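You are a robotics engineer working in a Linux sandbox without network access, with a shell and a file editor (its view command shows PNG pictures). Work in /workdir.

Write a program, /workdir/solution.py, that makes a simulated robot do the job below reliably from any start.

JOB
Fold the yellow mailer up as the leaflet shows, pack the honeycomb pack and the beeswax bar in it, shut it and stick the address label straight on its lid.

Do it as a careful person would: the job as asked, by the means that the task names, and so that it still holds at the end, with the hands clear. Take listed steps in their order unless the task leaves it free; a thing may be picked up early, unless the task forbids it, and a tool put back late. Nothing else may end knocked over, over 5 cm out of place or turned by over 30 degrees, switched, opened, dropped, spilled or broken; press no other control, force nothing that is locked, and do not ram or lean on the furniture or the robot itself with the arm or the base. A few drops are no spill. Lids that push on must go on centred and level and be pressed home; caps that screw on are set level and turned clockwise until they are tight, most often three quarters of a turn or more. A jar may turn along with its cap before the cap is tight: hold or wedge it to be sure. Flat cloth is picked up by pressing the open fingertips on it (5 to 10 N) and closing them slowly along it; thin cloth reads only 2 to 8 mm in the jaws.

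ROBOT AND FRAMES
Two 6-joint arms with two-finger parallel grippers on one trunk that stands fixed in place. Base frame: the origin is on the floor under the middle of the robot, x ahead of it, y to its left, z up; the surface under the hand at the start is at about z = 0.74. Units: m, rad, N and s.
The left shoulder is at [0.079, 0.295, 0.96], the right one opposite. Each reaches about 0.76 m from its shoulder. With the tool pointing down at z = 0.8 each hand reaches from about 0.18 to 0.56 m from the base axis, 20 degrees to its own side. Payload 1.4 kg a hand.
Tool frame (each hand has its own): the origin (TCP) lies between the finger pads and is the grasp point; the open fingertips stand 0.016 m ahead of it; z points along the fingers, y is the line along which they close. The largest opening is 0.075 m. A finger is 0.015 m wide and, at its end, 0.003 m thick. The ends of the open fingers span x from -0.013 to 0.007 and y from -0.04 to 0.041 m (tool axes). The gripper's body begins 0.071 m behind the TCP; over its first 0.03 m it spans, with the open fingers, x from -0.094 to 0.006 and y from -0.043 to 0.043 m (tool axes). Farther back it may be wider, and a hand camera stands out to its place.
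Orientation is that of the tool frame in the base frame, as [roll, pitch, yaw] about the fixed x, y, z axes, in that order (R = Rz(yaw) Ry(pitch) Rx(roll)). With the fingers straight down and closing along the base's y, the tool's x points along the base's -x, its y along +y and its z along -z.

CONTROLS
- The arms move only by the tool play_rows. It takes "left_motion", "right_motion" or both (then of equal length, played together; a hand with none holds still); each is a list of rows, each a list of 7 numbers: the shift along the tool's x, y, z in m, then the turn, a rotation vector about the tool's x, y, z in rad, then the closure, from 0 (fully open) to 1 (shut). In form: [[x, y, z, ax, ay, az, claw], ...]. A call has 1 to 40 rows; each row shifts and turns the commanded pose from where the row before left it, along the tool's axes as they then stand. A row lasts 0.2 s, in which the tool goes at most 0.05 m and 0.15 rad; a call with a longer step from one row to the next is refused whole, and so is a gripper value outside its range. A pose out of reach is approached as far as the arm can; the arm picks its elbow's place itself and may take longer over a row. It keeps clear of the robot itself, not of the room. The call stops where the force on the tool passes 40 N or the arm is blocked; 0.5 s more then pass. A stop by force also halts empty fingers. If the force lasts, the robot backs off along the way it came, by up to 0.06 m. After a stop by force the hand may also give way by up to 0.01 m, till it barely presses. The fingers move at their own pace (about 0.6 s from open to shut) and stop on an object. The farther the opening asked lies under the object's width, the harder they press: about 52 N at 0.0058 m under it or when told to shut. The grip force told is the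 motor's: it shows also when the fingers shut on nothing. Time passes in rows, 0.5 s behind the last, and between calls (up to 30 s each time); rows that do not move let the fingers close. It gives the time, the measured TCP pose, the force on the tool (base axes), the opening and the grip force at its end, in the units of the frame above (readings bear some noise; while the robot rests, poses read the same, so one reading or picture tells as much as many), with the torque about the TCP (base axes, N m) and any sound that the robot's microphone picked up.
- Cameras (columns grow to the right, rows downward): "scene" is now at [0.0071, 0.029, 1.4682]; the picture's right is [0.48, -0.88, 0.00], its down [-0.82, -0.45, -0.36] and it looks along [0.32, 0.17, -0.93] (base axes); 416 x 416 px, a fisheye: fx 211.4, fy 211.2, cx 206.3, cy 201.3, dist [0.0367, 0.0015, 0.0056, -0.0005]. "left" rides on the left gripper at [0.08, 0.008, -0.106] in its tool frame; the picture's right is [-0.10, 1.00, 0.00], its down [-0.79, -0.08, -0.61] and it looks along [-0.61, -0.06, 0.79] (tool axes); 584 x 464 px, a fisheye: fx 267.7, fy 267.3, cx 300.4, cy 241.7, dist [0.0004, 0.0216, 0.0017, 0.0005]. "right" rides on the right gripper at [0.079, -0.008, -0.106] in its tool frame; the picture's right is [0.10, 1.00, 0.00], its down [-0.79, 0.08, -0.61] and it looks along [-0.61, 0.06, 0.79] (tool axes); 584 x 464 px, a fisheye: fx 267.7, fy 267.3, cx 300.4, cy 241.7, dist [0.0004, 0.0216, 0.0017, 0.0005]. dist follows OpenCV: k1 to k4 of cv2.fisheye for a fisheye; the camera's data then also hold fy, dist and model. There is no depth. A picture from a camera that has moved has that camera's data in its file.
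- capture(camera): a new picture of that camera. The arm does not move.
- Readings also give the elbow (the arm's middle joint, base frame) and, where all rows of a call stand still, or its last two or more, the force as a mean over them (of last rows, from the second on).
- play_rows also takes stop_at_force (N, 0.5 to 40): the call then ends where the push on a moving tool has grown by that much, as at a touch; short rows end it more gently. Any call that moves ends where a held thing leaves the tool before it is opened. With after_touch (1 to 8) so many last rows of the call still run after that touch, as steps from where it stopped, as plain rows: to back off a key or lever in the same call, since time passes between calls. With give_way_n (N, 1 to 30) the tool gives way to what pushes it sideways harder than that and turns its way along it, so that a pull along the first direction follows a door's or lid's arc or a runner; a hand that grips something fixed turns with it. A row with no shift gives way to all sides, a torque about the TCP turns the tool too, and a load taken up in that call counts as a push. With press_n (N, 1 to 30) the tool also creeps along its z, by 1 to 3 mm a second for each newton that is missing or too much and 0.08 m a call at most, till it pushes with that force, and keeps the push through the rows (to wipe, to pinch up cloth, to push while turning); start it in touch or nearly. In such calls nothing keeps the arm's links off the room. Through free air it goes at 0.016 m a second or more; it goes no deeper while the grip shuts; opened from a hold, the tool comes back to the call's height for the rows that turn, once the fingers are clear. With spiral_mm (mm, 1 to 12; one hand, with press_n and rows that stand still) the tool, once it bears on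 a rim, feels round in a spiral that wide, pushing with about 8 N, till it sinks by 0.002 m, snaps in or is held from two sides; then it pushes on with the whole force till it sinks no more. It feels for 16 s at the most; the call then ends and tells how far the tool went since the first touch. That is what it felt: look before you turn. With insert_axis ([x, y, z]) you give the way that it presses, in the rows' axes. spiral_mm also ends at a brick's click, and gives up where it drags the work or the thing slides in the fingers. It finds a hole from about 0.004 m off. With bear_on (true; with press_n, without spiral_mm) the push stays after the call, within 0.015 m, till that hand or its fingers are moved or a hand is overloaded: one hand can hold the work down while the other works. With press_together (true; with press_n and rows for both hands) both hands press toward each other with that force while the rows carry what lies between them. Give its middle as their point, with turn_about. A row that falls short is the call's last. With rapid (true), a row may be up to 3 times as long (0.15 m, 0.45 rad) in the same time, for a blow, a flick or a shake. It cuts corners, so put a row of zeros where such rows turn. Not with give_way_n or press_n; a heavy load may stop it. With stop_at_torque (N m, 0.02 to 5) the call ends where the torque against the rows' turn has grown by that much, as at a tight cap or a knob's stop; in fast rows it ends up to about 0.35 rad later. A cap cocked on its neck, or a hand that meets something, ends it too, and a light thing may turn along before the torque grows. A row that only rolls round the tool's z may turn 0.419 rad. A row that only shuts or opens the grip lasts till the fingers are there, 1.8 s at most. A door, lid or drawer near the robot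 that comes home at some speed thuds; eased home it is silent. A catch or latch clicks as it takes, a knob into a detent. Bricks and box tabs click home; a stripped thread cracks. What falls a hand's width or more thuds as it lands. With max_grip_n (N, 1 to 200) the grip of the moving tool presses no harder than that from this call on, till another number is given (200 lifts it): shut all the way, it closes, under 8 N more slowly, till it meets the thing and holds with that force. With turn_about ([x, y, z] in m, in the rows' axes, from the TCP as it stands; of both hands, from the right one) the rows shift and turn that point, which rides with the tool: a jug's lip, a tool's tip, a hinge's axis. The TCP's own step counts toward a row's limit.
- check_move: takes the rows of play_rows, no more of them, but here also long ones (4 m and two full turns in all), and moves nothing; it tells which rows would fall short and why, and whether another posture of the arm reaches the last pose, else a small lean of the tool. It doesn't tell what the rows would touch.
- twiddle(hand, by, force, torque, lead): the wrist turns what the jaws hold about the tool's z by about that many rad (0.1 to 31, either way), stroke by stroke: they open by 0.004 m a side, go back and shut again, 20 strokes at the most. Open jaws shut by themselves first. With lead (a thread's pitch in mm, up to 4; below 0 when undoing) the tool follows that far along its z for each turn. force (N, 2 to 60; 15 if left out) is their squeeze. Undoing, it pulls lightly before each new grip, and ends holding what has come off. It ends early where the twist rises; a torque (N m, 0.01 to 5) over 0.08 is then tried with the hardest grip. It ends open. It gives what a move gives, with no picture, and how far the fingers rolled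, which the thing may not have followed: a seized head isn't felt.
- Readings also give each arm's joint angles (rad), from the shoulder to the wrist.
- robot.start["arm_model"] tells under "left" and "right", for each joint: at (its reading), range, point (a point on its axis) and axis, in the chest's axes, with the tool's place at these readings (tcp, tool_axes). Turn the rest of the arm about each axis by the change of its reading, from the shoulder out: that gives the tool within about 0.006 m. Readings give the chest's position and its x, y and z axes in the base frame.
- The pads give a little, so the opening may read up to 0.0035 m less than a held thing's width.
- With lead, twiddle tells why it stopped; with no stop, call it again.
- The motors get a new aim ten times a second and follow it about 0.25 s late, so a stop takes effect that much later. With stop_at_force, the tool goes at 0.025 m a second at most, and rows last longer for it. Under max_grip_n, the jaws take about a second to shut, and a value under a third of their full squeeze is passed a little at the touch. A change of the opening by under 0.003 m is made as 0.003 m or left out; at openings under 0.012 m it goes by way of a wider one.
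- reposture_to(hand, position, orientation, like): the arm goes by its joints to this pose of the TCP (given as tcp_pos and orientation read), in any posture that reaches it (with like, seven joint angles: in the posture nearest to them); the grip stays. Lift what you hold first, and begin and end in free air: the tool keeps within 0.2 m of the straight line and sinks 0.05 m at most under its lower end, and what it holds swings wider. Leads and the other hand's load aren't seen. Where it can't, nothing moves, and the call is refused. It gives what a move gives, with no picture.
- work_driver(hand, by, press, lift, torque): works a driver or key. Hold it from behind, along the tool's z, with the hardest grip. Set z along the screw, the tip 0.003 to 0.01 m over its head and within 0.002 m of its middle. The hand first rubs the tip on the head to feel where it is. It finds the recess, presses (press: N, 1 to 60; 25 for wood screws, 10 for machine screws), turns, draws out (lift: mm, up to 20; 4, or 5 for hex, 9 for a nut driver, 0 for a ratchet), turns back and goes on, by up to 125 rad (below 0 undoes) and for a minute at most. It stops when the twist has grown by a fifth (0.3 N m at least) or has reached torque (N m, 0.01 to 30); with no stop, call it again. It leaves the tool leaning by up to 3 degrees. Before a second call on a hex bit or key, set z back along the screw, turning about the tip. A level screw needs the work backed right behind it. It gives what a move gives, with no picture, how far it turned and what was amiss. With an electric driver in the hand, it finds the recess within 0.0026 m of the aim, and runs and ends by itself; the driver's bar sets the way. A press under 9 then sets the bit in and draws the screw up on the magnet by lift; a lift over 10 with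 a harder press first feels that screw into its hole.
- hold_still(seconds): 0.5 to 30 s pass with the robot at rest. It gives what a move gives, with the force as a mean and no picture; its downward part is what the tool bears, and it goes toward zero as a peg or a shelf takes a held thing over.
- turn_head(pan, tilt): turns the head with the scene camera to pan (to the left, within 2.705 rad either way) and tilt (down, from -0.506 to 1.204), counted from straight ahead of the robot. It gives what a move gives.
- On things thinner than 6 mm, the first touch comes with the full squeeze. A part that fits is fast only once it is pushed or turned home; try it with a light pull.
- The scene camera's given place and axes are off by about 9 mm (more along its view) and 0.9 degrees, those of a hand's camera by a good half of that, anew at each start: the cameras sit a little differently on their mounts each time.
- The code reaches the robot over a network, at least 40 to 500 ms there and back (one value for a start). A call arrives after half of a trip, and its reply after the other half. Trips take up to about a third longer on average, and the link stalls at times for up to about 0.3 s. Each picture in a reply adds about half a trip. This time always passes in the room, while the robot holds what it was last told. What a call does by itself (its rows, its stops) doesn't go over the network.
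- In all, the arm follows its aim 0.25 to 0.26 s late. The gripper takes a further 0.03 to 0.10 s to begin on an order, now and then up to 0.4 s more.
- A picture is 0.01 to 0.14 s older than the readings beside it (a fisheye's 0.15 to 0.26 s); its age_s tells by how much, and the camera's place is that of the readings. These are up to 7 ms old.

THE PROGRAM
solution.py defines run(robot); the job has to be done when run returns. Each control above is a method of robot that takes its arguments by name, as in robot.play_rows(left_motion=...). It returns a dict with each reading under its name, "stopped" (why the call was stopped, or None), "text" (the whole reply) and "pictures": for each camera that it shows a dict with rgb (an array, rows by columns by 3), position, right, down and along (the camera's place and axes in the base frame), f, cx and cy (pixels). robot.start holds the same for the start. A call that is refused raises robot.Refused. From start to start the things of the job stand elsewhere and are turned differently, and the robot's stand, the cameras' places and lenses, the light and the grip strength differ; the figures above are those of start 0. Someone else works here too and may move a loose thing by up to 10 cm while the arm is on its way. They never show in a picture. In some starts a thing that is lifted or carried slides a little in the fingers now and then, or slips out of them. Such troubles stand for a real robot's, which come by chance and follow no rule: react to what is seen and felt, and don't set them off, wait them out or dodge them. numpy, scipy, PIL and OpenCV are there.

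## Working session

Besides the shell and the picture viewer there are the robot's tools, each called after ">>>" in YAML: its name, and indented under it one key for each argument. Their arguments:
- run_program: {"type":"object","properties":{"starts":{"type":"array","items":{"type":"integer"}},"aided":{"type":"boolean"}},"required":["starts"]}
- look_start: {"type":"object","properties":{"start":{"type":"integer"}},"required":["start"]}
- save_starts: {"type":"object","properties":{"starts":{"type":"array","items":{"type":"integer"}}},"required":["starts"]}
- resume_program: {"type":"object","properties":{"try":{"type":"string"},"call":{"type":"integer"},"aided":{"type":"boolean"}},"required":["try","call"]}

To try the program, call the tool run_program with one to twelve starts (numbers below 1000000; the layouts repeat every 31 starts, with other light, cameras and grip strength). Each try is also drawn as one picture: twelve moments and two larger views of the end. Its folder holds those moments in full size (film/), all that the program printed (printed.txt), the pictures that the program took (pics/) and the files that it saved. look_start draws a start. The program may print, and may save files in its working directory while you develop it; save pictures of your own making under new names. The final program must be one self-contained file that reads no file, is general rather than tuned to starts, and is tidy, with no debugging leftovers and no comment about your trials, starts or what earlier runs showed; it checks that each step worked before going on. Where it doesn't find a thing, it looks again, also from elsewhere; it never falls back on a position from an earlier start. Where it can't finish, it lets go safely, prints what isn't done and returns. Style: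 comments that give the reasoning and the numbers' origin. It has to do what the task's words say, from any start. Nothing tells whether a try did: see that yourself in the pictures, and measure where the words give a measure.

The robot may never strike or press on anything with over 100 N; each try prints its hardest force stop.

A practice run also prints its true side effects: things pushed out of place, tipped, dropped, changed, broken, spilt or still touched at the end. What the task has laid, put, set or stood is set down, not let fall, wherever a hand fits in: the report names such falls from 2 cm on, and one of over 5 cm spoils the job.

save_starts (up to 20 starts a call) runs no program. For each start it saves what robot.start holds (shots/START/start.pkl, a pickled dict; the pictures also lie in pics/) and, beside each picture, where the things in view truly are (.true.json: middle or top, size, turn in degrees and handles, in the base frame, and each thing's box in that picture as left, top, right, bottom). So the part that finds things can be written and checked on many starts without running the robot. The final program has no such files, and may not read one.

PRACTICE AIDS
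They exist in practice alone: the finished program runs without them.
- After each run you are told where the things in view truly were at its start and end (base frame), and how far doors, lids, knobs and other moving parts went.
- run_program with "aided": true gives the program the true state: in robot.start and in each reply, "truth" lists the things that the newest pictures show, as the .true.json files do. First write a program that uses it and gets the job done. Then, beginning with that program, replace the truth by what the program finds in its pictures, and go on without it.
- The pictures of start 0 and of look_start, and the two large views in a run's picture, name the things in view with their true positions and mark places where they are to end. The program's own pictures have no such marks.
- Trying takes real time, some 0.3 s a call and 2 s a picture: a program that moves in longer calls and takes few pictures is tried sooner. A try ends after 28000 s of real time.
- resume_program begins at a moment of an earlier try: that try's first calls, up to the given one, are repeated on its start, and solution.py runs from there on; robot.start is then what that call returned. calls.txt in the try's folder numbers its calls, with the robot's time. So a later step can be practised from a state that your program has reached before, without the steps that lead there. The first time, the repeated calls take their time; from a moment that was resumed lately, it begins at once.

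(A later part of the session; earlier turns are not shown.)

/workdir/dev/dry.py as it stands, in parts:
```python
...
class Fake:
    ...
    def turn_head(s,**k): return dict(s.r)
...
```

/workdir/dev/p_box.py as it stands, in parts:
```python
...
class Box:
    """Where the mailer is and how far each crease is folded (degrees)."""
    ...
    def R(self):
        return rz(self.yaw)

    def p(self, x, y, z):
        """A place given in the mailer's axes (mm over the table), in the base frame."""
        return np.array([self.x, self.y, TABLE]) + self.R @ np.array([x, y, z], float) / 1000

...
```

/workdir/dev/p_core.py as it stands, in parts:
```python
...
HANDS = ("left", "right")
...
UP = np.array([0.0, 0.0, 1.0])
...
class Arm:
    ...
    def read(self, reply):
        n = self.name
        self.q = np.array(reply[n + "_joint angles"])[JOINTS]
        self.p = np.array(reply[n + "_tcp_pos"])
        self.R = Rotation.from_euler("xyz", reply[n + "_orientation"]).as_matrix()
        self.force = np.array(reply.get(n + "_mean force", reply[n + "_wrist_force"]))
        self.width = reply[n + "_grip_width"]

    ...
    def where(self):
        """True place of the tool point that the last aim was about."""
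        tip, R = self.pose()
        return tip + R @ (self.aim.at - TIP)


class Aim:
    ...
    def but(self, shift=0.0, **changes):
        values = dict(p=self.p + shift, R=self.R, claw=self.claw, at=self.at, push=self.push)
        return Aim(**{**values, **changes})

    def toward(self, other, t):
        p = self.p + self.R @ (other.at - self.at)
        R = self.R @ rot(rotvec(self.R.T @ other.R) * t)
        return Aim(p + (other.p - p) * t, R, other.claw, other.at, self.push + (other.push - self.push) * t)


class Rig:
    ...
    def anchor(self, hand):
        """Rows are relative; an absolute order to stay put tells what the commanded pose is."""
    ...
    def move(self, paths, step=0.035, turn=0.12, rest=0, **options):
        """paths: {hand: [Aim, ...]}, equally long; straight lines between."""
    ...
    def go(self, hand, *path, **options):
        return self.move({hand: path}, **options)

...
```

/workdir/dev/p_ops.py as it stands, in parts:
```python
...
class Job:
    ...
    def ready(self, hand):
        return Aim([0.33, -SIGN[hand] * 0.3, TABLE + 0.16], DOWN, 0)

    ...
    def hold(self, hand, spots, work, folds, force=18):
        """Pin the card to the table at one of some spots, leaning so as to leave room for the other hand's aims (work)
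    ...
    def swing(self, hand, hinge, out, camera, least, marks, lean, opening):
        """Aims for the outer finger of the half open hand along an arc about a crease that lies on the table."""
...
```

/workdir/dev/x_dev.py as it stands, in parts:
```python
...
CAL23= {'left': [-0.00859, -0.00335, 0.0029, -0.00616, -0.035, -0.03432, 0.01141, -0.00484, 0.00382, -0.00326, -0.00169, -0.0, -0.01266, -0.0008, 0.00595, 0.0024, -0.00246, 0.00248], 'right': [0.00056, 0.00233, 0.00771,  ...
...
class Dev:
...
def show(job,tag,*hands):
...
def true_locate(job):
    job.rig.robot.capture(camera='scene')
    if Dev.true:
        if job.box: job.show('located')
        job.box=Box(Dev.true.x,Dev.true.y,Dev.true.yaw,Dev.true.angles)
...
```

```bash
cd /workdir/dev; cat x_dev.py; cat e.py; cat mk.py; cat dry.py; cat view.py; cat last.sh
```

```text
import pickle, os, base64
np.set_printoptions(precision=1, suppress=True, linewidth=170)
_log=open('log.txt','w')
def print(*a):
    _log.write(' '.join(str(x) for x in a)+'\n'); _log.flush()
CAL23= {'left': [-0.00859, -0.00335, 0.0029, -0.00616, -0.035, -0.03432, 0.01141, -0.00484, 0.00382, -0.00326, -0.00169, -0.0, -0.01266, -0.0008, 0.00595, 0.0024, -0.00246, 0.00248], 'right': [0.00056, 0.00233, 0.00771, 0.01328, -0.00236, -0.02443, -0.01015, -0.00852, 0.00025, 0.00671, 0.00073, 0.00116, -0.00323, -0.00493, -0.00214, 0.00082, -0.00023, -0.00127]}
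def pname(n):
    n=n[14:]
    return {'front wall':'front','back wall':'back','tuck flap':'tuck'}.get(n) or n.replace('lid wing','wing').replace('wall top','top').replace(' wall','')
def short(n): return n if ' ' not in n else n[0].upper()+''.join(w[0] for w in n.split()[1:])
class Dev:
    true=None; shown={}; rec=[]; calls=0; job=None; extra=''
def read_truth(reply):
    T=reply.get('truth')
    if not T: return
    if Dev.true is None: Dev.true=Box(0,0,0)
    B=Dev.true; P=[];Q=[]
    for t in T:
        if t['name']=='yellow mailer': B.x,B.y=t['centre'][:2]; B.yaw=t['yaw']; B.tilt=t['tilt']; P.append((0,0)); Q.append(t['centre'][:2])
        elif 'now' in t: B.angles[pname(t['name'])]=t['now']
    fr=B.frames()
    for t in T:
        if 'now' in t:
            n=pname(t['name']); R,o=fr[n]; a=PANELS[n][1]
            if n in('front','back','lid','tuck') or n.split()[1] in('outer','top','inner'): P.append((R@[*a,0]+o)[:2]/1000); Q.append(t['pivot'][:2])
    if len(P)>=4:
        P=np.array(P)@[1,1j];Q=np.array(Q)@[1,1j]; r=np.sum((Q-Q.mean())*np.conj(P-P.mean())); r/=abs(r); o=Q.mean()-r*P.mean()
        B.x,B.y,B.yaw=o.real,o.imag,np.degrees(np.angle(r))
def snap(job,q,w):
    b=Dev.true or job.box
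    if b: Dev.rec.append(dict(q=q,w=w,box=(b.x,b.y,b.yaw,dict(b.angles)),tag=job.tag))
class Spy:
    def __init__(s,r): s.r=r; s.start=r.start; s.Refused=r.Refused
    def __getattr__(s,n):
        def f(**k):
            o=getattr(s.r,n)(**k); Dev.calls+=1; read_truth(o)
            for l in o['text'].split('\n'):
                if any(w in l for w in('sound','heard','click','thud','slip','left the')): print('  >>',l[:200])
            if Dev.job and n!='capture':
                for q,w in o.get('trace',[({h:np.array(o[h+'_joint angles'])[JOINTS] for h in HANDS},{h:o[h+'_grip_width'] for h in HANDS})]): snap(Dev.job,q,w)
            return o
        return f
def show(job,tag,*hands):
    B=Dev.true
    if B is None: return
    o=[f'{len(Dev.rec)-1} {tag}']; M=job.box
    for h in hands:
        a=job.arms[h]; o.append(f"{h[0]}:{M.local(a.where())} lag{M.R.T@(a.where()-a.aim.p)*1000} F{M.R.T@a.force}"+(f" w{a.width*1000:.1f} g{job.rig.reply[h+'_finger_force']:.0f}" if job.rig.reply[h+'_finger_force']>1 else ''))
    d=M.local(B.p(0,0,0)); dy=(B.yaw-M.yaw+180)%360-180
    if np.hypot(*d[:2])>1.5 or abs(dy)>0.7: o.append(f'M({d[0]:.0f},{d[1]:.0f},{dy:.0f})')
    if getattr(B,'tilt',0): o.append(f'tilt{B.tilt}')
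    for n,v in B.angles.items():
        if abs(v-Dev.shown.get(n,0))>=1.5: o.append(f'{short(n)}={v:.0f}'); Dev.shown[n]=v
    print(*o)
Job.show=show
def true_locate(job):
    job.rig.robot.capture(camera='scene')
    if Dev.true:
        if job.box: job.show('located')
        job.box=Box(Dev.true.x,Dev.true.y,Dev.true.yaw,Dev.true.angles)
def save_state(job,name):
    st=dict(calls=Dev.calls,true=Dev.true and vars(Dev.true),box=job.box and vars(job.box),shown=Dev.shown,
            more={k:v for k,v in vars(job).items() if k not in('rig','arms','box','eyes')},eyes={k:v for k,v in vars(job.eyes).items() if k not in('rig','job')} if hasattr(job,'eyes') else None,
            arms={h:{k:(vars(v) if k=='aim' else v) for k,v in vars(a).items()} for h,a in job.arms.items()})
    pickle.dump(st,open(f'state_{name}.pkl','wb'))
def mk(cls,d):
    o=cls.__new__(cls); vars(o).update(d); return o
def run(robot):
    t0=time.time(); robot=Spy(robot); st=STATE and pickle.loads(base64.b64decode(STATE))
    if st and 'arm_model' not in robot.start: robot.start['arm_model']=MODEL; robot.start.setdefault('chest position',[0,0,0.96])
    job=Job(robot); Dev.job=job
    if st:
        Dev.calls=st['calls']; Dev.true=st['true'] and mk(Box,st['true']); job.box=st['box'] and mk(Box,st['box']); Dev.shown=st['shown']; vars(job).update(st['more'])
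        if st.get('eyes'): vars(job.eyes).update(st['eyes'])
        for h,d in st['arms'].items(): vars(job.arms[h]).update(d); job.arms[h].aim=mk(Aim,d['aim'])
        if getattr(robot.r,'dry',0): robot.r.load(job); Dev.true=None
    try:
        for name,f in stages(job):
            if name not in RUN: continue
            save_state(job,name); job.tag=name; print('==',name,job.rig.reply['time'],Dev.calls,round(time.time()-t0)); f()
        save_state(job,'end')
    finally:
        pickle.dump(dict(rec=Dev.rec,err={h:a.err for h,a in job.arms.items()}),open('rec.pkl','wb'))
def stages(job):
    def init():
        for h in HANDS: job.arms[h].err=np.array(CAL23[h]); job.rig.anchor(h)
        job.rig.robot.turn_head(pan=0,tilt=1.2)
        job.box=Box(0.359,-0.012,-89.3)
        job.rig.move({h:[job.ready(h)] for h in HANDS})
    def L(f,*a): return lambda:(true_locate(job),f(*a))
    def turn(x,y,yaw):
        while True:
            b=job.box; m0=b.p(0,40,0); m1=Box(x,y,yaw).p(0,40,0); P=[]; n=np.ceil(abs(yaw-b.yaw)/50+1e-6)
            for t in np.linspace(0,1/n,7)[1:]:
                a=b.yaw+(yaw-b.yaw)*t; c=m0+(m1-m0)*t-rz(a)@[0,0.04,0]; P.append((c[0],c[1],a))
            job.drag(P); true_locate(job)
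            if n==1: break
        job.rig.move({h:[job.arms[h].aim.but(UP*0.08),job.ready(h)] for h in HANDS})
    return [('init',init),('front',L(job.front)),('lfe',L(job.front_ear,'left')),('lbe',L(job.back_ear,'left')),('lc',L(job.crack_side,'left')),
      ('swap',L(job.park,'right')),('rfe',L(job.front_ear,'right')),('rbe',L(job.back_ear,'right')),('rc',L(job.crack_side,'right')),('swap2',L(job.park,'left')),
      ('raise',L(job.raise_back)),('rr',L(job.roll,'right')),('go',L(job.let_go,'left')),('pw',L(job.pinch_wall,'right')),('lr',L(job.roll,'left')),('look',L(job.let_go,'right'))]
"""mk.py FROM TO [RUN [STATE]] : build dev solution running stages FROM..TO, resuming from RUN's state"""
import sys,re,glob,base64,pickle,os
os.chdir('/workdir/dev')
src=''.join(open(f).read() for f in('p_core.py','p_box.py','p_see.py','p_ops.py','x_dev.py','e.py') if os.path.exists(f))
names=re.findall(r"\('(\w+)',",src[src.rindex('return [('):])
run=names[names.index(sys.argv[1]):names.index(sys.argv[2])+1]
state=None;model=None
if len(sys.argv)>3:
    d=glob.glob(f'/workdir/runs/{int(sys.argv[3]):03d}_*')[0];b=open(f'{d}/state_{sys.argv[4] if len(sys.argv)>4 else sys.argv[1]}.pkl','rb').read();state=base64.b64encode(b).decode()
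    print('resume',os.path.basename(d),'call',pickle.loads(b)['calls']);model=pickle.load(open('/workdir/shots/23/start.pkl','rb'))['arm_model']
open('../solution.py','w').write(src+f'\nRUN={run}\nSTATE={state!r}\nMODEL={model!r}\n')
"""kinematic stand-in for the robot: checks reach, row limits and clearances"""
import sys,os,pickle,importlib.util,numpy as np
from scipy.spatial.transform import Rotation as Rot
os.makedirs('/tmp/dry',exist_ok=True);os.chdir('/tmp/dry')
def loadsol(path='/workdir/solution.py'):
    sp=importlib.util.spec_from_file_location('sol',path);m=importlib.util.module_from_spec(sp);sp.loader.exec_module(m);return m
class Fake:
    dry=1
    class Refused(Exception): pass
    def __init__(s,S,start):
        s.S=S;s.start=start;s.r=dict(start,text='');s.t=0;s.n=0
        s.a={h:S.Arm(h,start) for h in('left','right')};s.w={h:0.075 for h in s.a};s.real={h:a.q for h,a in s.a.items()}
        row=S.Arm.row;s.plan={h:[] for h in s.a}
        def spy(a,aim):
            o=row(a,aim);s.plan[a.name].append((o,a.q_goal,aim));return o
        S.Arm.row=spy
    def load(s,job):
        for h,a in job.arms.items(): s.a[h].cmd=a.cmd;s.real[h]=s.a[h].q=a.q_goal
    def play_rows(s,left_motion=None,right_motion=None,**k):
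        s.n+=1;M={h:r for h,r in(('left',left_motion),('right',right_motion)) if r};n=len(left_motion or right_motion);assert n<=40;tr=[]
        for i in range(n):
            for h,rows in M.items():
                r=np.array(rows[i]);assert np.linalg.norm(r[:3])<=0.05 and np.linalg.norm(r[3:6])<=0.15 and 0<=r[6]<=1,r
                a=s.a[h];p,R=a.cmd;p=p+R@r[:3];R=R@s.S.rot(r[3:6]);a.cmd=(p,R);s.w[h]=0.075*(1-r[6])
                for o,q,aim in s.plan[h]:
                    if o is rows[i]: s.real[h]=q;a.last=aim
            tr.append((dict(s.real),dict(s.w)))
        for h in M:
            a=s.a[h];q=list(s.real[h]);p,R=a.chain(s.real[h])[:2];q.insert(2,0);z=a.last.p[2]
            s.r.update({h+'_tcp_pos':list(p),h+'_orientation':list(Rot.from_matrix(R).as_euler('xyz')),h+'_joint angles':q,h+'_grip_width':s.w[h],h+'_wrist_force':list(np.array([0,0,max(0,(0.7425-z)*3000)])-a.last.push)})
            s.plan[h]=s.plan[h][-200:]
        s.t+=0.2*n+0.8;s.r.update(stopped=None,time=s.t);return dict(s.r,trace=tr[::-2][::-1])
    def reposture_to(s,**k): return dict(s.r)
    def hold_still(s,seconds): s.t+=seconds;return dict(s.r)
    def turn_head(s,**k): return dict(s.r)
    def capture(s,camera): return dict(s.r)
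if __name__=='__main__':
    S=loadsol();f=Fake(S,pickle.load(open(f'/workdir/shots/{sys.argv[1]}/start.pkl','rb')))
    S.run(f);print('time',round(f.t),'calls',f.n)
    os.system('grep "reach" log.txt | head -12; python3 /workdir/dev/view.py /tmp/dry')
"""offline: clearance check and drawing of recorded states (list of dict(q={h:q},w={h:w},box=(x,y,yaw,angles),tag))"""
import sys,pickle,numpy as np,cv2
from scipy.spatial import cKDTree,ConvexHull
G={}
exec(open('/workdir/dev/p_core.py').read()+open('/workdir/dev/p_box.py').read(),G)
def bx(x,y,z): return np.array([[a,b,c] for a in x for b in y for c in z],float)
def cyl(a,b,r):
    a=np.array(a,float);b=np.array(b,float);d=(b-a)/np.linalg.norm(b-a);u=np.cross(d,[.3,.5,.8]);u/=np.linalg.norm(u);v=np.cross(d,u)
    c=np.array([r*(np.cos(t)*u+np.sin(t)*v) for t in np.arange(8)*np.pi/4]);return np.r_[a+c,b+c]
F1=np.array([[6,0,16],[6,3,16],[-6,0,16],[-6,3,16],[6,0,-55],[6,22,-55],[-60,0,-35],[-60,24,-35],[-60,0,-55],[-60,28,-55]],float)
F2=np.array([[6,0,-55],[6,22,-55],[-60,0,-35],[-60,24,-35],[-100,0,-45],[-100,28,-45],[-100,0,-71],[-100,28,-71],[6,0,-71],[6,22,-71]],float)
def cloud(V,d):
    H=ConvexHull(V);o=[]
    for s in H.simplices:
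        a,b,c=V[s];n=int(max(np.linalg.norm(b-a),np.linalg.norm(c-a),np.linalg.norm(c-b))/d)+1
        o+=[a+(b-a)*i/n+(c-a)*j/n for i in range(n+1) for j in range(n+1-i)]
    o=np.array(o);return o[np.unique(np.round(o/(d*.7)),axis=0,return_index=True)[1]]
FIX=lambda s:[bx((-94,6),(-43,43),(-101,-71)),cyl((-44,0,-101),(-44,0,-200),33),cyl((-10,0,-100),(80,8*s,-122),9),bx((68,98),(8*s-15,8*s+15),(-136,-104))]
FC=np.r_[cloud(F1,4),F1,cloud(F2,7)];XC={s:np.vstack([cloud(V,8) for V in FIX(s)]) for s in(1,-1)}
def hand(arm,q,w,cl=False):
    p,R,ax,pt=arm.true_chain(q);s=1 if arm.name=='left' else -1;T=lambda V:p*1000+V@R.T;pt=pt*1000
    fg=lambda V:[T((V+[0,w*500,0])*[1,k,1]) for k in(1,-1)]
    links=[cyl(pt[3]-ax[3]*38,pt[3]+ax[3]*38,33),cyl(pt[4]-ax[4]*70,pt[4]+ax[4]*20,30),cyl(pt[3],pt[2]+(pt[3]-pt[2])*.05+[0,0,40],30),cyl(pt[1],pt[2],32)]
    if cl:
        L=[a+(b-a)*t for V in links[:3] for a,b in zip(V[:8],V[8:]) for t in np.linspace(0,1,10)]
        return np.vstack(fg(FC)+[T(XC[s]),L])
    return fg(F1)+fg(F2)+[T(V) for V in FIX(s)]+links
def panels(box):
    fr=box.frames();o={}
    for n,(_,_,_,P) in G['PANELS'].items():
        R,t=fr[n];o[n]=(box.R@R,box.p(*t)*1000,np.array(P,float))
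    return o
def clear(arms,st):
    C={h:hand(arms[h],st['q'][h],st['w'][h],True) for h in arms};o={}
    o['hh']=cKDTree(C['left']).query(C['right'],distance_upper_bound=60)[0].min()
    box=G['Box'](*st['box'])
    for h,c in C.items():
        p,R=arms[h].true_chain(st['q'][h])[:2];far=((c-p*1000)@R)[:,2]<-8;k=h[0]
        o[k+'.table']=c[far,2].min()-740
        o[k+'.plat']=np.linalg.norm(np.maximum(np.abs(c-[0,0,880])-[140,400,20],0),axis=1).min()
        for n,(Rp,t,P) in panels(box).items():
            u=(c-t)@Rp;m=np.abs(u[:,2])<12
            if not m.any() or abs(Rp[2,2])>.999 and t[2]<743: continue
            u=u[m];E=np.roll(P,-1,0)-P;N=np.c_[E[:,1],-E[:,0]]/np.linalg.norm(E,axis=1)[:,None]
            d=np.maximum(((u[:,None,:2]-P)*N).sum(2).max(1),0);o[k+'.'+n]=np.hypot(d,np.maximum(np.abs(u[:,2])-1.3,0)).min()
        for n,(x,y,yaw,sx,sy,sz) in st.get('obs',{}).items():
            u=(c-[x*1000,y*1000,740])@G['rz'](yaw);o[k+'.'+n]=np.linalg.norm(np.maximum(np.abs(u)-[sx/2,sy/2,sz],0),axis=1).min()
    return o
def draw(arms,st,az,el,size=(380,330),sc=0.85,at=(0,20,70)):
    box=G['Box'](*st['box']);c=box.p(*at)*1000;a,e=np.radians([az,el])
    v=np.array([np.cos(a)*np.cos(e),np.sin(a)*np.cos(e),-np.sin(e)]);r=np.array([np.sin(a),-np.cos(a),0]);u=np.cross(r,v)
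    W,Hh=size;im=np.full((Hh,W,3),(150,120,90),np.uint8);Z=np.full((Hh,W),1e9)
    def tri(T,col):
        P=np.c_[W/2+(T-c)@r*sc,Hh/2-(T-c)@u*sc];z=(T-c)@v;n=np.cross(T[1]-T[0],T[2]-T[0]);n/=np.linalg.norm(n)+1e-9
        x0,y0=np.maximum(P.min(0).astype(int),0);x1,y1=np.minimum(P.max(0).astype(int)+2,(W,Hh))
        if x1<=x0 or y1<=y0: return
        m=np.zeros((y1-y0,x1-x0),np.uint8);cv2.fillConvexPoly(m,np.round((P-[x0,y0])*16).astype(np.int32),1,shift=4)
        k=np.linalg.lstsq(np.c_[P,np.ones(3)],z,rcond=None)[0];Y,X=np.mgrid[y0:y1,x0:x1];zz=np.clip(k[0]*X+k[1]*Y+k[2],z.min(),z.max())
        m=(m>0)&(zz<Z[y0:y1,x0:x1]);Z[y0:y1,x0:x1][m]=zz[m];im[y0:y1,x0:x1][m]=np.array(col)*(.5+.5*abs(n@[.35,.45,.82]))
    def hull(V,col):
        for s in ConvexHull(V).simplices: tri(V[s],col)
    for i,(n,(Rp,t,P)) in enumerate(panels(box).items()):
        hull(np.vstack([np.c_[P,np.full(len(P),z)] for z in(-1.3,1.3)])@Rp.T+t,(40+37*i%90,190+23*i%60,250))
    for h in arms:
        for V in hand(arms[h],st['q'][h],st['w'][h])[:-2]: hull(V,(110,110,230) if h=='left' else(130,220,130))
    cv2.putText(im,st.get('tag',''),(3,14),0,0.45,(255,255,255));return im
def getarms(err=None,start=23):
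    s=pickle.load(open(f'/workdir/shots/{start}/start.pkl','rb'));A={h:G['Arm'](h,s) for h in('left','right')}
    for h in err or {}: A[h].err=np.array(err[h])
    return A
def sheet(arms,sts,views=((20,25),),cols=4,path='/workdir/v.png',**k):
    ims=[draw(arms,s,*v,**k) for s in sts for v in views];ims+=[ims[0]*0]*(-len(ims)%cols)
    cv2.imwrite(path,np.vstack([np.hstack(ims[i:i+cols]) for i in range(0,len(ims),cols)]))
def report(arms,R,lim=8):
    tags={}
    for i,s in enumerate(R):
        T=tags.setdefault(s['tag'],{})
        for k,v in clear(arms,s).items():
            if v<(25 if k=='hh' or 'plat' in k else lim) and v<T.get(k,(1e9,))[0]: T[k]=(v,i)
    for t,T in tags.items(): print(t,':',', '.join(f'{k} {v:.0f}@{i}' for k,(v,i) in T.items()))
if __name__=='__main__':
    D=pickle.load(open(sys.argv[1]+'/rec.pkl','rb'));R=D['rec'];A=getarms(D['err'])
    if len(sys.argv)==2: report(A,R)
    else:
        views=eval(sys.argv[2]);sel=[]
        for a in sys.argv[3:]:
            if a.lstrip('-').isdigit(): sel.append(dict(R[int(a)],tag=a+' '+R[int(a)]['tag']))
            else: sel+=[dict(s,tag=f"{i} {s['tag']}") for i,s in enumerate(R) if s['tag'].startswith(a)]
        sheet(A,sel[::max(1,-(-len(sel)*len(views)//12))],views)
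ls -d /workdir/runs/*|sort -V|tail -${1:-1}
```

```bash
cd /workdir/dev; cat util.py; cat fit0.py; cat cal0.py; cat cal1.py; ls ../runs; ls ../runs/$(ls ../runs | tail -1)
```

```text
import json,pickle,numpy as np,cv2
from PIL import Image
def load(path):
    j=json.load(open(path.replace('.png','.json')))
    p={k:(np.array(v) if isinstance(v,list) else v) for k,v in j.items()}
    p['rgb']=np.array(Image.open(path).convert('RGB'))
    return p
def project(p,P):
    P=np.asarray(P,float)
    d=P-p['position']
    x=d@p['right'];y=d@p['down'];z=d@p['along']
    r=np.hypot(x,y);th=np.arctan2(r,z);k=p['dist'];t2=th*th
    td=th*(1+t2*(k[0]+t2*(k[1]+t2*(k[2]+t2*k[3]))))
    s=td/np.maximum(r,1e-9)
    return np.stack([p['cx']+p['f']*x*s,p['cy']+p['fy']*y*s],-1)
def ray(p,uv):
    uv=np.asarray(uv,float)
    x=(uv[...,0]-p['cx'])/p['f'];y=(uv[...,1]-p['cy'])/p['fy']
    td=np.hypot(x,y);th=td.copy();k=p['dist']
    for _ in range(10):
        t2=th*th
        th=td/(1+t2*(k[0]+t2*(k[1]+t2*(k[2]+t2*k[3]))))
    s=np.sin(th)/np.maximum(td,1e-9)
    return (x*s)[...,None]*p['right']+(y*s)[...,None]*p['down']+np.cos(th)[...,None]*p['along']
def hit(p,uv,z):
    r=ray(p,uv);t=(z-p['position'][2])/r[...,2]
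    return p['position']+r*t[...,None]
def rect(p,o,ex,ey,w,h,res):
    u,v=np.meshgrid((np.arange(w)-w/2)*res,(np.arange(h)-h/2)*res)
    P=np.array(o)+u[...,None]*np.array(ex)+v[...,None]*np.array(ey)
    m=project(p,P).astype(np.float32)
    return cv2.remap(p['rgb'],m[...,0],m[...,1],cv2.INTER_CUBIC)
def truth(s):
    T={}
    for c in ['scene','left','right']:
        for t in json.load(open(f'/workdir/shots/{s}/pics/000_{c}.true.json'))['things']: T[t['name']]=t
    return T
def start(s): return pickle.load(open(f'/workdir/shots/{s}/start.pkl','rb'))
def sheet(ims,cols,path,scale=1):
    ims=[np.array(Image.open(m).convert('RGB')) if isinstance(m,str) else m for m in ims]
    if scale!=1: ims=[cv2.resize(m,None,fx=scale,fy=scale,interpolation=cv2.INTER_AREA if scale<1 else cv2.INTER_CUBIC) for m in ims]
    h=max(m.shape[0] for m in ims);w=max(m.shape[1] for m in ims)
    W=np.zeros((h*((len(ims)+cols-1)//cols),w*cols,3),np.uint8)
    for i,m in enumerate(ims): W[i//cols*h:i//cols*h+m.shape[0],i%cols*w:i%cols*w+m.shape[1]]=m
    Image.fromarray(W).save(path)
from util import *
from scipy.spatial.transform import Rotation as Rot
from scipy.optimize import least_squares
from scipy.ndimage import map_coordinates
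HALF=[(11,-116.5),(94.7,-116.5),(95,-114),(125,-114),(147,-102),(147,-62),None,(152,-58),(156,-58),(163,-55.5),(219,-55.5),(219,55.5),(163,55.5),(156,58),(152,58),None,(147,62),(147,102),(125,114),(100,114),None,(95,122),(112,135),(129,172),(129,215),(87,228),None,(82,235),(82,268),(78,279),(67,283),(0,283)]
def samples(half,step=4):
    P=[];N=[]
    for a,b in zip(half[:-1],half[1:]):
        if a is None or b is None: continue
        a=np.array(a,float);b=np.array(b,float);L=np.linalg.norm(b-a)
        n=int(L/step)
        for t in (np.arange(n)+.5)/max(n,1):
            d=(b-a)/L
            P.append(a+(b-a)*t);N.append([d[1],-d[0]])
    P=np.array(P);N=np.array(N)
    return np.r_[P,P*[-1,1]]/1000,np.r_[N,N*[-1,1]]
def yel(rgb):
    f=cv2.GaussianBlur(rgb.astype(np.float32),(0,0),0.7)
    return (f[...,0]+f[...,1])/2-f[...,2]
def moved(p,x):
    R=Rot.from_rotvec(x[:3]).as_matrix();q=dict(p)
    for k in('right','down','along'): q[k]=R@p[k]
    q['position']=p['position']+x[3:6]
    return q
def ortho(p):
    q=dict(p);U,_,V=np.linalg.svd(np.c_[p['right'],p['down'],p['along']]);R=U@V
    q['right'],q['down'],q['along']=R.T;return q
def fit(p,o,ex,ey,half=HALF):
    p=ortho(p)
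    P,N=samples(half);W=o+P[:,:1]*ex+P[:,1:]*ey;WN=N[:,:1]*ex+N[:,1:]*ey
    Y=yel(p['rgb']);x=np.zeros(6)
    for rad in(25,18,12,8,5,3,3):
        q=moved(p,x);uv=project(q,W)
        t=project(q,W+0.001*np.cross([0,0,1],WN))-uv;t/=np.linalg.norm(t,axis=1)[:,None]
        n=np.c_[t[:,1],-t[:,0]];sg=np.sign(np.sum(n*(project(q,W+0.001*WN)-uv),1));n*=sg[:,None]
        s=np.arange(-rad-2,rad+2.01,0.5)
        S=uv[:,None]+s[None,:,None]*n[:,None]
        v=map_coordinates(Y,[S[...,1],S[...,0]],order=1)
        g=v[:,:-8]-v[:,8:]; g2=v[:,2:-6]-v[:,6:-2]
        good=(v[:,8:]<-8)&(v[:,:-8]>50)
        sc=np.where(good,g2,0)
        k=np.argmax(sc,1);ok=(sc.max(1)>20)&(k>0)&(k<sc.shape[1]-1)
        i=np.arange(len(k));k=np.clip(k,1,sc.shape[1]-2)
        a,b,c=g2[i,k-1],g2[i,k],g2[i,k+1]
        off=s[4:-4][k]+0.5*np.clip(0.5*(a-c)/(a-2*b+c-1e-9),-1,1)
        E=uv+off[:,None]*n
        f=lambda x:np.r_[np.sum((project(moved(p,x),W[ok])-E[ok])*n[ok],1),x[:3]/0.1,x[3:]/0.02]
        r=least_squares(f,x,loss='cauchy',f_scale=max(rad/6,0.5));x=r.x
    return moved(p,x),x,ok.sum(),np.median(np.abs(r.fun))
if __name__=='__main__':
    st,log=pickle.load(open('/workdir/runs/006_start23/log.pkl','rb'))
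    a=np.radians(-89.3);ex=np.array([np.cos(a),np.sin(a),0]);ey=np.array([-ex[1],ex[0],0])
    o=np.array([0.359,-0.012,0.7428])
    ims=[]
    for l in log:
        q,x,n,m=fit(l[3],o,ex,ey)
        h=l[0];tcp=np.array(l[2][h+'_tcp_pos'])
        dt=Rot.from_rotvec(x[:3]).apply(tcp-l[3]['position'])+q['position']-tcp
        print(h,np.round(np.degrees(x[:3]),1),np.round(x[3:]*1000,1),'tcp',np.round(dt*1000,1),n,round(m,2),np.round(l[2][h+'_joint angles'],1),'cmd',np.round((tcp-l[1][0])*1000,1))
        if n>150 and m<0.6:
            im=rect(q,o+ey*0.083,ex,-ey,1380,1260,1/3000);ims+=[im,im[:,::-1]]
    M=np.median(ims,0).astype(np.uint8)
    Image.fromarray(M).save('/workdir/blank.png')
    M=M[:,660:].copy()
    for x in range(0,230,10):
        cv2.line(M,(30+x*3,0),(30+x*3,6),(0,0,0)); 
        if x%20==0: cv2.putText(M,str(x),(20+x*3,20),0,0.4,(255,255,255))
    for y in range(-120,300,10):
        for x in range(0,230,10): M[np.clip(630-(y-83)*3,0,1259),30+x*3]=(255,0,0) if (x%50 or y%50) else (0,0,0)
        if y%20==0: cv2.putText(M,str(y),(0,634-(y-83)*3),0,0.4,(0,0,0))
    Image.fromarray(M).save('/workdir/v.png')
HALF2=[(11,-116.5),(94.7,-116.5),None,(96,-114.8),(123,-113),(148.5,-100),(148.5,-66),None,(158,-56.5),(218,-53.5),(218,-44),None,(220.5,-40),(220.5,-22),None,(218,-18),(218,18),None,(220.5,22),(220.5,40),None,(218,44),(218,53.5),(158,56.5),None,(148.5,66),(148.5,100),(123,113.5),(104,114.5),None,(100,123.5),(110,131),(122,146),(135.5,168),(135.5,209),(90,224.5),None,(82.5,235),(82.5,262),(80,274),(74,281),(64,284),(0,284)]
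from fit0 import *
import sys
def axes(model,q):
    R=np.eye(3);t=np.zeros(3);out=[]
    for j in (0,1,3,4,5,6):
        a=R@np.array(model['axis'][j]);a/=np.linalg.norm(a);p=R@np.array(model['point'][j])+t
        out.append((a,p+[0,0,0.96]))
        Q=Rot.from_rotvec(a*(q[j]-model['at'][j])).as_matrix()
        R=Q@R;t=Q@(t-p)+p
    return out,R@model['tcp']+t+[0,0,0.96]
def getdata(path,o,yaw):
    st,log=pickle.load(open(path,'rb'))
    a=np.radians(yaw);ex=np.array([np.cos(a),np.sin(a),0]);ey=np.array([-ex[1],ex[0],0])
    D={'left':[],'right':[]}
    for l in log:
        q,x,n,m=fit(l[3],o,ex,ey,HALF2)
        if n<150 or m>0.8: continue
        h=l[0];tcp=np.array(l[2][h+'_tcp_pos']);R=Rot.from_euler('xyz',l[2][h+'_orientation']).as_matrix()
        ax,t=axes(st['arm_model'][h],l[2][h+'_joint angles'])
        D[h].append(dict(x=x,cam=l[3]['position'],tcp=tcp,R=R,ax=ax,fk=t-tcp,m=m,q=l[2][h+'_joint angles']))
    return D
def grav(d):
    ax=d['ax'];pts=[(ax[1][1]+ax[2][1])/2,(ax[2][1]+ax[3][1])/2,ax[3][1],ax[4][1],d['tcp']+d['R']@[-0.04,0,-0.09]]
    ms=[1.4,1.0,0.45,0.4,0.9];out=[]
    for j,(a,p) in enumerate(ax):
        out.append(sum(a@np.cross(pts[k]-p,[0,0,-9.81*ms[k]]) for k in range(5) if k>=j-1))
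    return np.array(out)
def J(d):
    return np.array([np.r_[a,np.cross(a,d['cam']-p)] for a,p in d['ax']]).T
def Jm(d):
    R=d['R'];return np.block([[R,np.zeros((3,3))],[np.zeros((3,3)),R]])
if __name__=='__main__':
    np.set_printoptions(precision=2,suppress=True,linewidth=150)
    D=getdata('/workdir/runs/006_start23/log.pkl',np.array([0.359,-0.012,0.7428]),-89.3)
    for h in D:
        print(h,np.abs([d['fk'] for d in D[h]]).max(0)*1000,np.array([d['m'] for d in D[h]]))
        for name in('off','off+grav','off+base'):
            A=[];b=[]
            for d in D[h]:
                B=np.array([np.r_[[0,0,1],np.cross([0,0,1],d['cam']-[.36,0,0])],[0,0,0,1,0,0],[0,0,0,0,1,0]]).T
                cols=[J(d)*0.03,Jm(d)*[.01,.01,.01,.004,.004,.004],B*[.005,.0005,.0005]]
                if 'grav' in name: cols.append(J(d)*grav(d)*[0,.003,.003,.02,.02,.05])
                if 'base' in name: cols.append(np.array([np.r_[e,np.cross(e,d['cam']-d['ax'][0][1])] for e in np.eye(3)]+list(np.eye(6)[3:])).T*[.02,.02,.02,.003,.003,.003])
                W=np.array([1/.002]*3+[1/.0007]*3)
                A.append(np.hstack(cols)*W[:,None]);b.append(d['x']*W)
            A=np.vstack(A);b=np.concatenate(b)
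            x=np.linalg.solve(A.T@A+np.eye(A.shape[1]),A.T@b)
            r=((A@x-b).reshape(-1,6)/W)
            print(name,'rms deg',np.degrees(r[:,:3].std(0)),'mm',r[:,3:].std(0)*1000,'\n   off',np.degrees(x[:6]*.03),x[6:])
from cal0 import *
D=getdata('/workdir/runs/006_start23/log.pkl',np.array([0.359,-0.012,0.7428]),-89.3)
out={}
for h in D:
    A=[];b=[]
    S=np.r_[[0.03]*6,.02,.02,.02,.003,.003,.003,.01,.01,.01,.004,.004,.004]
    for d in D[h]:
        cols=[J(d),np.array([np.r_[e,np.cross(e,d['cam']-d['ax'][0][1])] for e in np.eye(3)]+list(np.eye(6)[3:])).T,Jm(d)]
        W=np.array([1/.002]*3+[1/.0007]*3)
        A.append(np.hstack(cols)*S*W[:,None]);b.append(d['x']*W)
    A=np.vstack(A);b=np.concatenate(b)
    out[h]=np.round(np.linalg.solve(A.T@A+np.eye(18),A.T@b)*S,5).tolist()
print('CAL23=',out)
002_start1
004_start5
005_start5
006_start23
007_start23
008_start23
009_start23
010_start23
011_start23
012_start23
013_start23
014_start23
015_start23
016_start23
017_start23
018_start23
019_start23
020_start23
021_start23
022_start23
023_start23
024_start23
025_start23
026_start23
calls.txt
film
film.png
log.txt
pics
printed.txt
rec.pkl
solution.py
state_end.pkl
state_front.pkl
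state_init.pkl
state_lbe.pkl
state_lc.pkl
state_lfe.pkl
state_raise.pkl
state_rbe.pkl
state_rc.pkl
state_rfe.pkl
state_rr.pkl
state_swap.pkl
state_swap2.pkl
```

View /workdir/start0/pics/000_scene.png

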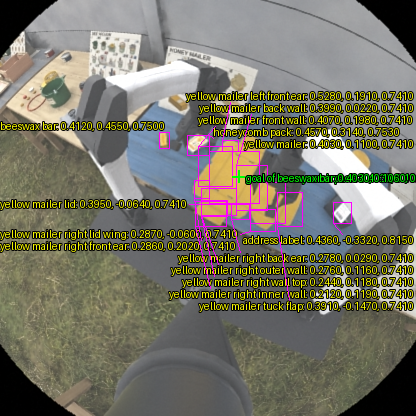

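```bash
cd /workdir/runs/026_start23; wc -l log.txt; cut -c1-170 log.txt | sed -n '1,30p'; echo ...; cut -c1-190 log.txt | sed -n '/== raise/,$p'; ls film
```

```text
90 log.txt
== init 0.0 0 0
== front 5.1 4 3
3 located
hold 1.05 [40.  30.   2.6] [ 0.   0.5 -0.9] [-1.  0.  0.]
5 hold r:[45.7 27.5 -3.3] lag[ 5.7 -2.5 -5.9] F[ 1.4 -2.  27.9] w0.0 g39
7 touch l:[ -34.9 -122.3   -0.5] lag[ 0.1 -0.8  1.5] F[0.4 0.8 4.8]
8 cracked l:[-22.6 -72.5  38.3] lag[12.4 29.3 -2.3] F[ 0.3 -1.2 -1.8] M(-1,4,-2)
9 let l:[ -35.6 -120.2   24.4] lag[-0.6  1.3  1. ] F[-1.2 -0.1  1.5] M(-1,4,-2)
10 touch l:[ -35.7 -121.3   -0.5] lag[-0.7  0.2  1.5] F[-3.1 -1.9  1.4] M(-1,4,-2)
11 cracked l:[-23.2 -72.6  39.2] lag[11.8 29.3 -1.5] F[-0.1 -1.3 -2. ] M(-1,6,-3)
12 let l:[ -35.8 -119.6   26.1] lag[-0.8  1.9  2.6] F[ 0.7 -0.2  1.9] M(-1,6,-3)
13 touch l:[ -35.  -120.     1.1] lag[-0.   1.5  3.1] F[-0.8  0.4  1. ] M(-1,6,-3)
14 cracked l:[-22.9 -71.8  41.1] lag[12.1 30.1 -1.1] F[ 0.5  0.1 -1.6] M(-2,8,-4)
15 let l:[ -35.9 -121.    27.1] lag[-0.9  0.6  2.1] F[-1.2 -1.   2.7] M(-2,8,-4)
17 raised l:[-36.5 -84.6  32.4] lag[-1.5 11.1  2.9] F[ 0.4 -0.5 -3.4] M(-2,8,-4)
18 folded l:[-36.2 -20.8  24.6] lag[-1.2 -1.4  0.8] F[-2.2 -2.9  0.8] M(-2,8,-3)
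20 free l:[-35.6 -80.4  44.9] lag[-0.6 -1.   0.7] F[ 2.6  2.1 -1.1] M(-2,8,-4)
== lfe 65.3 24 59
22 located M(-2,8,-4)
24 ear l:[-130.4  -46.    30.8] lag[-0.   0.   0.8] F[-1.4 -3.9  1.1] w0.0 g39
25 ear l:[-113.1  -23.5   29.1] lag[-0.3  0.4  2.1] F[-0.4 -2.9  0.5] w0.0 g39
26 ear l:[-84.4 -17.4  23.1] lag[-0.9  0.7  1.8] F[-1.8 -3.   0.9] w0.0 g38
27 ear l:[-58.8 -36.1  17.5] lag[-1.4 -0.4 -0.5] F[ 2.7  5.4 -2. ] w0.0 g39
29 free l:[-123.2  -36.    30.1] lag[ 0.6 -1.4  0.1] F[ 1.6  2.5 -1.5] w0.0 g39
== lbe 91.5 34 85
31 located
33 touch l:[-154.6   81.6    1.2] lag[-1.1 -0.4  3.2] F[-1.2 -1.5  4.9]
34 cracked l:[-133.    82.2   36.4] lag[ 1.8  0.2 -3.4] F[-5.4 -0.5  1.1] w45.1 g2 Lbe=39
35 let l:[-153.6   81.    26.2] lag[ 0.2 -1.   2.4] F[-2.2 -6.9  1.2] Lbe=14
37 raised l:[-125.1   80.9   26.3] lag[ 3.4 -1.1 -1.1] F[-2.   0.6 -2.4] Lbe=46
...
== raise 220.3 86 215
76 located
78 pinched r:[95.4 93.2 38.7] lag[0.7 0.2 1.4] F[ 0.8 -1.1  1.1] w2.2 g50 Rbe=90
79 up r:[94.4 56.3 50.1] lag[-0.3 -1.3 -0.7] F[-0.4  1.8  5.5] w2.2 g50 back=45
81 pinched l:[-94.6  55.1  52. ] lag[ 0.1 -2.5  1.2] F[0.3 1.2 1.4] w2.2 g50
82 let go r:[95.9 56.6 50.4] lag[ 1.2 -1.  -0.4] F[-0.2  0.4  0.3]
85 up l:[-93.7  19.3  34.1] lag[ 1.  -3.7 -1.2] F[0.2 0.5 6.5] w2.2 g50 back=89
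86 bear l:[-92.3  17.6  32.5] lag[ 2.4 -5.4 -2.8] F[-1.6 -0.4  8.8] w2.2 g50
== rr 240.5 97 239
86 located
88 (227, 6) r:[227.2 -14.1   9.2] lag[ 0.2 -0.1  3.2] F[  2.9 -13.9  20.1] w0.0 g38
89 (213, 7) r:[216.4 -13.3   7.1] lag[3.4 0.7 0.1] F[3.1 0.6 1.6] w0.0 g39
90 (206, 22) r:[211.2 -12.5  20.5] lag[ 5.2  1.5 -1.5] F[ 3.8  2.4 -3.8] w0.0 g38 Rt=20 Ri=7
91 (194, 35) r:[201.1 -11.   32.9] lag[ 7.1  3.  -2.1] F[ 5.1  1.7 -1.1] w0.0 g38 Rt=30 Ri=12
92 (178, 47) r:[183.9  -9.6  46.2] lag[ 5.9  4.4 -0.8] F[ 3.8  1.9 -2.7] w0.0 g38 Ro=3 Rt=43 Ri=16
93 (150, 68) r:[156.1 -11.6  66.1] lag[ 6.1  2.4 -1.9] F[ 2.7  0.6 -1.7] w0.0 g38 Ro=26 Rt=46 Ri=14
94 (120, 82) r:[124.6 -13.7  80.4] lag[ 4.6  0.3 -1.6] F[ 2.2 -1.5  0.1] Ro=54 Ri=12
95 (98, 84) r:[ 99.  -13.7  86.3] lag[1.  0.3 2.3] F[ 2.5 -2.4  3.7] Ro=70
96 (78, 78) r:[ 76.5 -13.6  83.2] lag[-1.5  0.4  5.2] F[ 2.1 -2.7  4.8] Ro=85
97 (64, 62) r:[ 63.9 -13.3  65.9] lag[-0.1  0.7  3.9] F[ 2.1 -2.6  3.9] Ro=90 Rt=71 Ri=14
98 (60, 48) r:[ 59.5 -10.6  52.7] lag[-0.5  3.4  4.7] F[ 2.6 -1.6  1.4] Rt=92
99 (60, 34) r:[ 60.  -10.   37.6] lag[-0.   4.   3.6] F[ 1.2 -0.5  2.6] w38.3 g3 Rt=100 Ri=29
100 (64, 24) r:[ 63.2 -10.2  27.6] lag[-0.8  3.8  3.6] F[ 1.6 -1.6  2.7] Ri=42
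101 (77, 24) r:[76.6 -9.6 26.5] lag[-0.4  4.4  2.5] F[ 0.2  0.2 -1.2] w22.2 g3 Ri=58
102 (85, 24) r:[ 82.3 -10.2  27.2] lag[-2.7  3.8  3.2] F[-0.8  1.1  3.9] w17.6 g19 Rt=84 Ri=81
103 (94.5, 24) r:[ 90.5 -10.4  27.2] lag[-4.   3.6  3.2] F[ 1.1 -0.4  4.9] w14.7 g49 Rt=76 Ri=93
105 open r:[ 80.7 -10.7  26.3] lag[-1.3  3.3  2.3] F[ 1.2 -0.6  2.3] Ro=89 Rt=74
00_0s.png
01_11s.png
02_42s.png
03_65s.png
04_77s.png
05_101s.png
06_123s.png
07_151s.png
08_184s.png
09_216s.png
10_241s.png
11_274s.png
```

View /workdir/runs/026_start23/film.png

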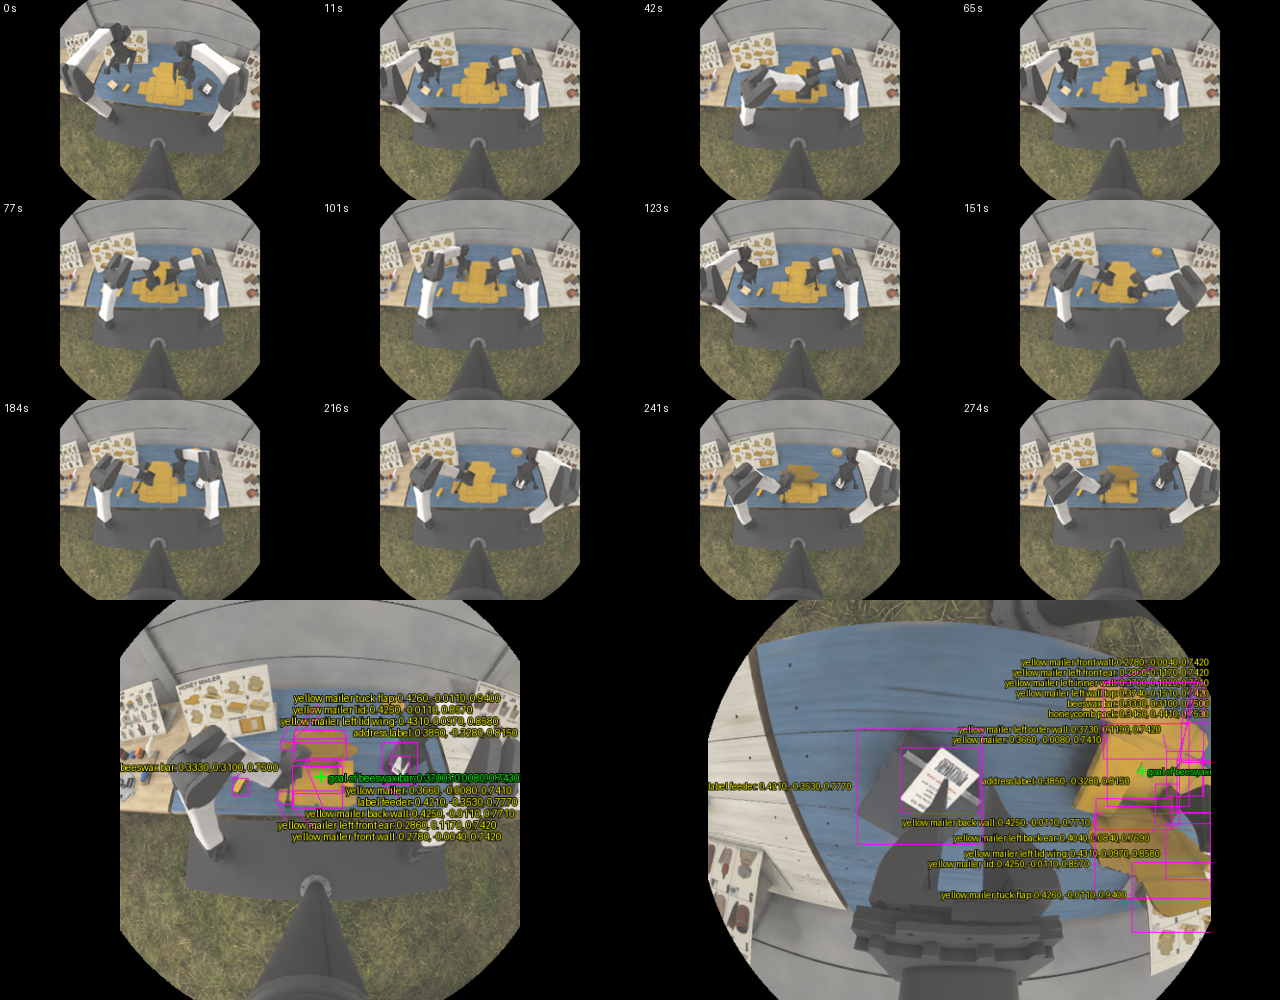

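```bash
cd /workdir/dev; cp e.py e_main.py; cat > e.py <<'EOF'
def stages(job):
    def init():
        for h in HANDS: job.arms[h].err=np.array(CAL23[h]); job.rig.anchor(h)
        job.rig.robot.turn_head(pan=0,tilt=1.2)
        job.box=Box(0.359,-0.012,-89.3)
        job.rig.move({h:[job.ready(h)] for h in HANDS})
    def probe():
        true_locate(job); s=job; hand='left'; L=57.5
        for push,lean in ((5,4),(7,4),(10,4),(13,4)):
            arc=s.swing(hand,(-30,-59),-Y,-X,0,[(0,L+9),(40,L+9)],lean,45)
            s.hold('right',[(-20,40),(0,40),(20,40)],[arc(0,L),arc(40,L)],[],25)
            arm,start=s.arms[hand],arc(0,L+4)
            s.rig.go(hand,start.but(UP*0.03),start.but(UP*0.012))
            s.rig.go(hand,start.but(UP*0.003),start.but(-UP*0.002),step=0.005,rest=1); s.show('touch',hand)
            level=UP*(arm.where()[2]-start.p[2])
            s.rig.go(hand,arc(0,L-1,push).but(level-UP*0.0005),rest=2); s.show(f'push{push}',hand)
            def at(a):
                aim=arc(a,L-1,push); n=np.array([0,0,1.0])
                return aim.but(level,push=aim.push+n*4*min(a/13,1))
            for a0 in range(0,30,6):
                s.rig.go(hand,*[at(a) for a in np.arange(a0+1,a0+6.1,1.0)]); s.show(f'a{a0+6}',hand)
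                if (arm.where()-arm.aim.p)@s.box.R[:,1]>0.01: break
            s.rig.go(hand,arc(30,L+8).but(level)); s.show('let',hand)
            if Dev.true and Dev.true.angles['front']>3: break
            true_locate(job)
    return [('init',init),('probe',probe)]
EOF
python3 mk.py init probe && python3 dry.py 23; grep hold /tmp/dry/log.txt
```

```text
init : 
probe : hh 1@19
time 75 calls 39
hold 1.44 [-20.   40.    2.6] [ 0.  0. -1.] [-0.5  0.9  0. ]
```

```bash
cd /workdir/dev; python3 view.py /tmp/dry "((20,25),(90,10))" 19 20 24 30; cat /tmp/dry/log.txt | head
```

```text
== init 0.0 0 0
== probe 2.0 4 0
hold 1.44 [-20.   40.    2.6] [ 0.  0. -1.] [-0.5  0.9  0. ]
```

View /workdir/v.png

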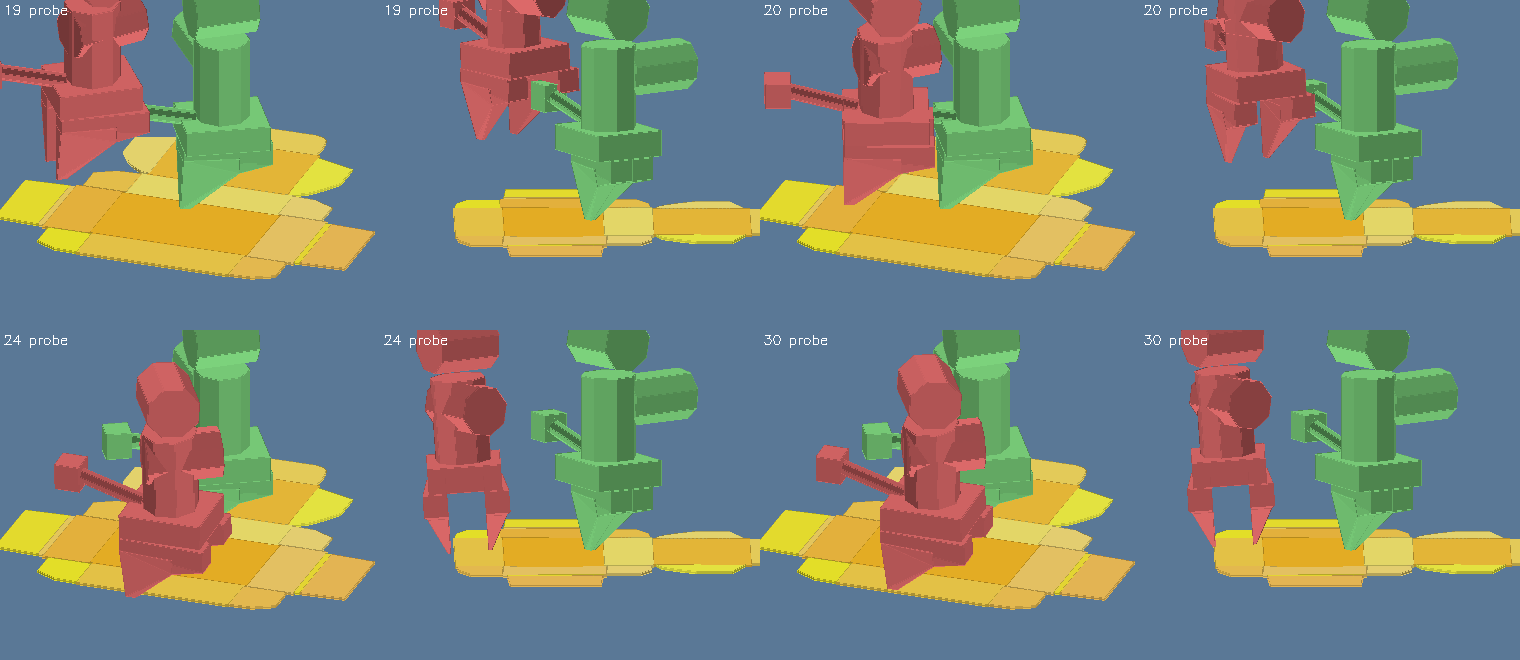

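```bash
cd /workdir/dev; python3 - <<'EOF'
s=open('e.py').read()
s=s.replace("[arc(0,L),arc(40,L)],[],25)","[arc(0,L),arc(40,L)]+[s.ready(hand).toward(arc(0,L+4).but(UP*0.03),t) for t in (0.5,0.7,0.85)],[],25)")
open('e.py','w').write(s)
EOF
python3 mk.py init probe && python3 dry.py 23; grep hold /tmp/dry/log.txt
```

```text
init : 
probe : hh 7@20
time 76 calls 39
hold 1.01 [-0.  40.   2.6] [-0.3 -0.  -1. ] [-0.2  1.   0. ]
```

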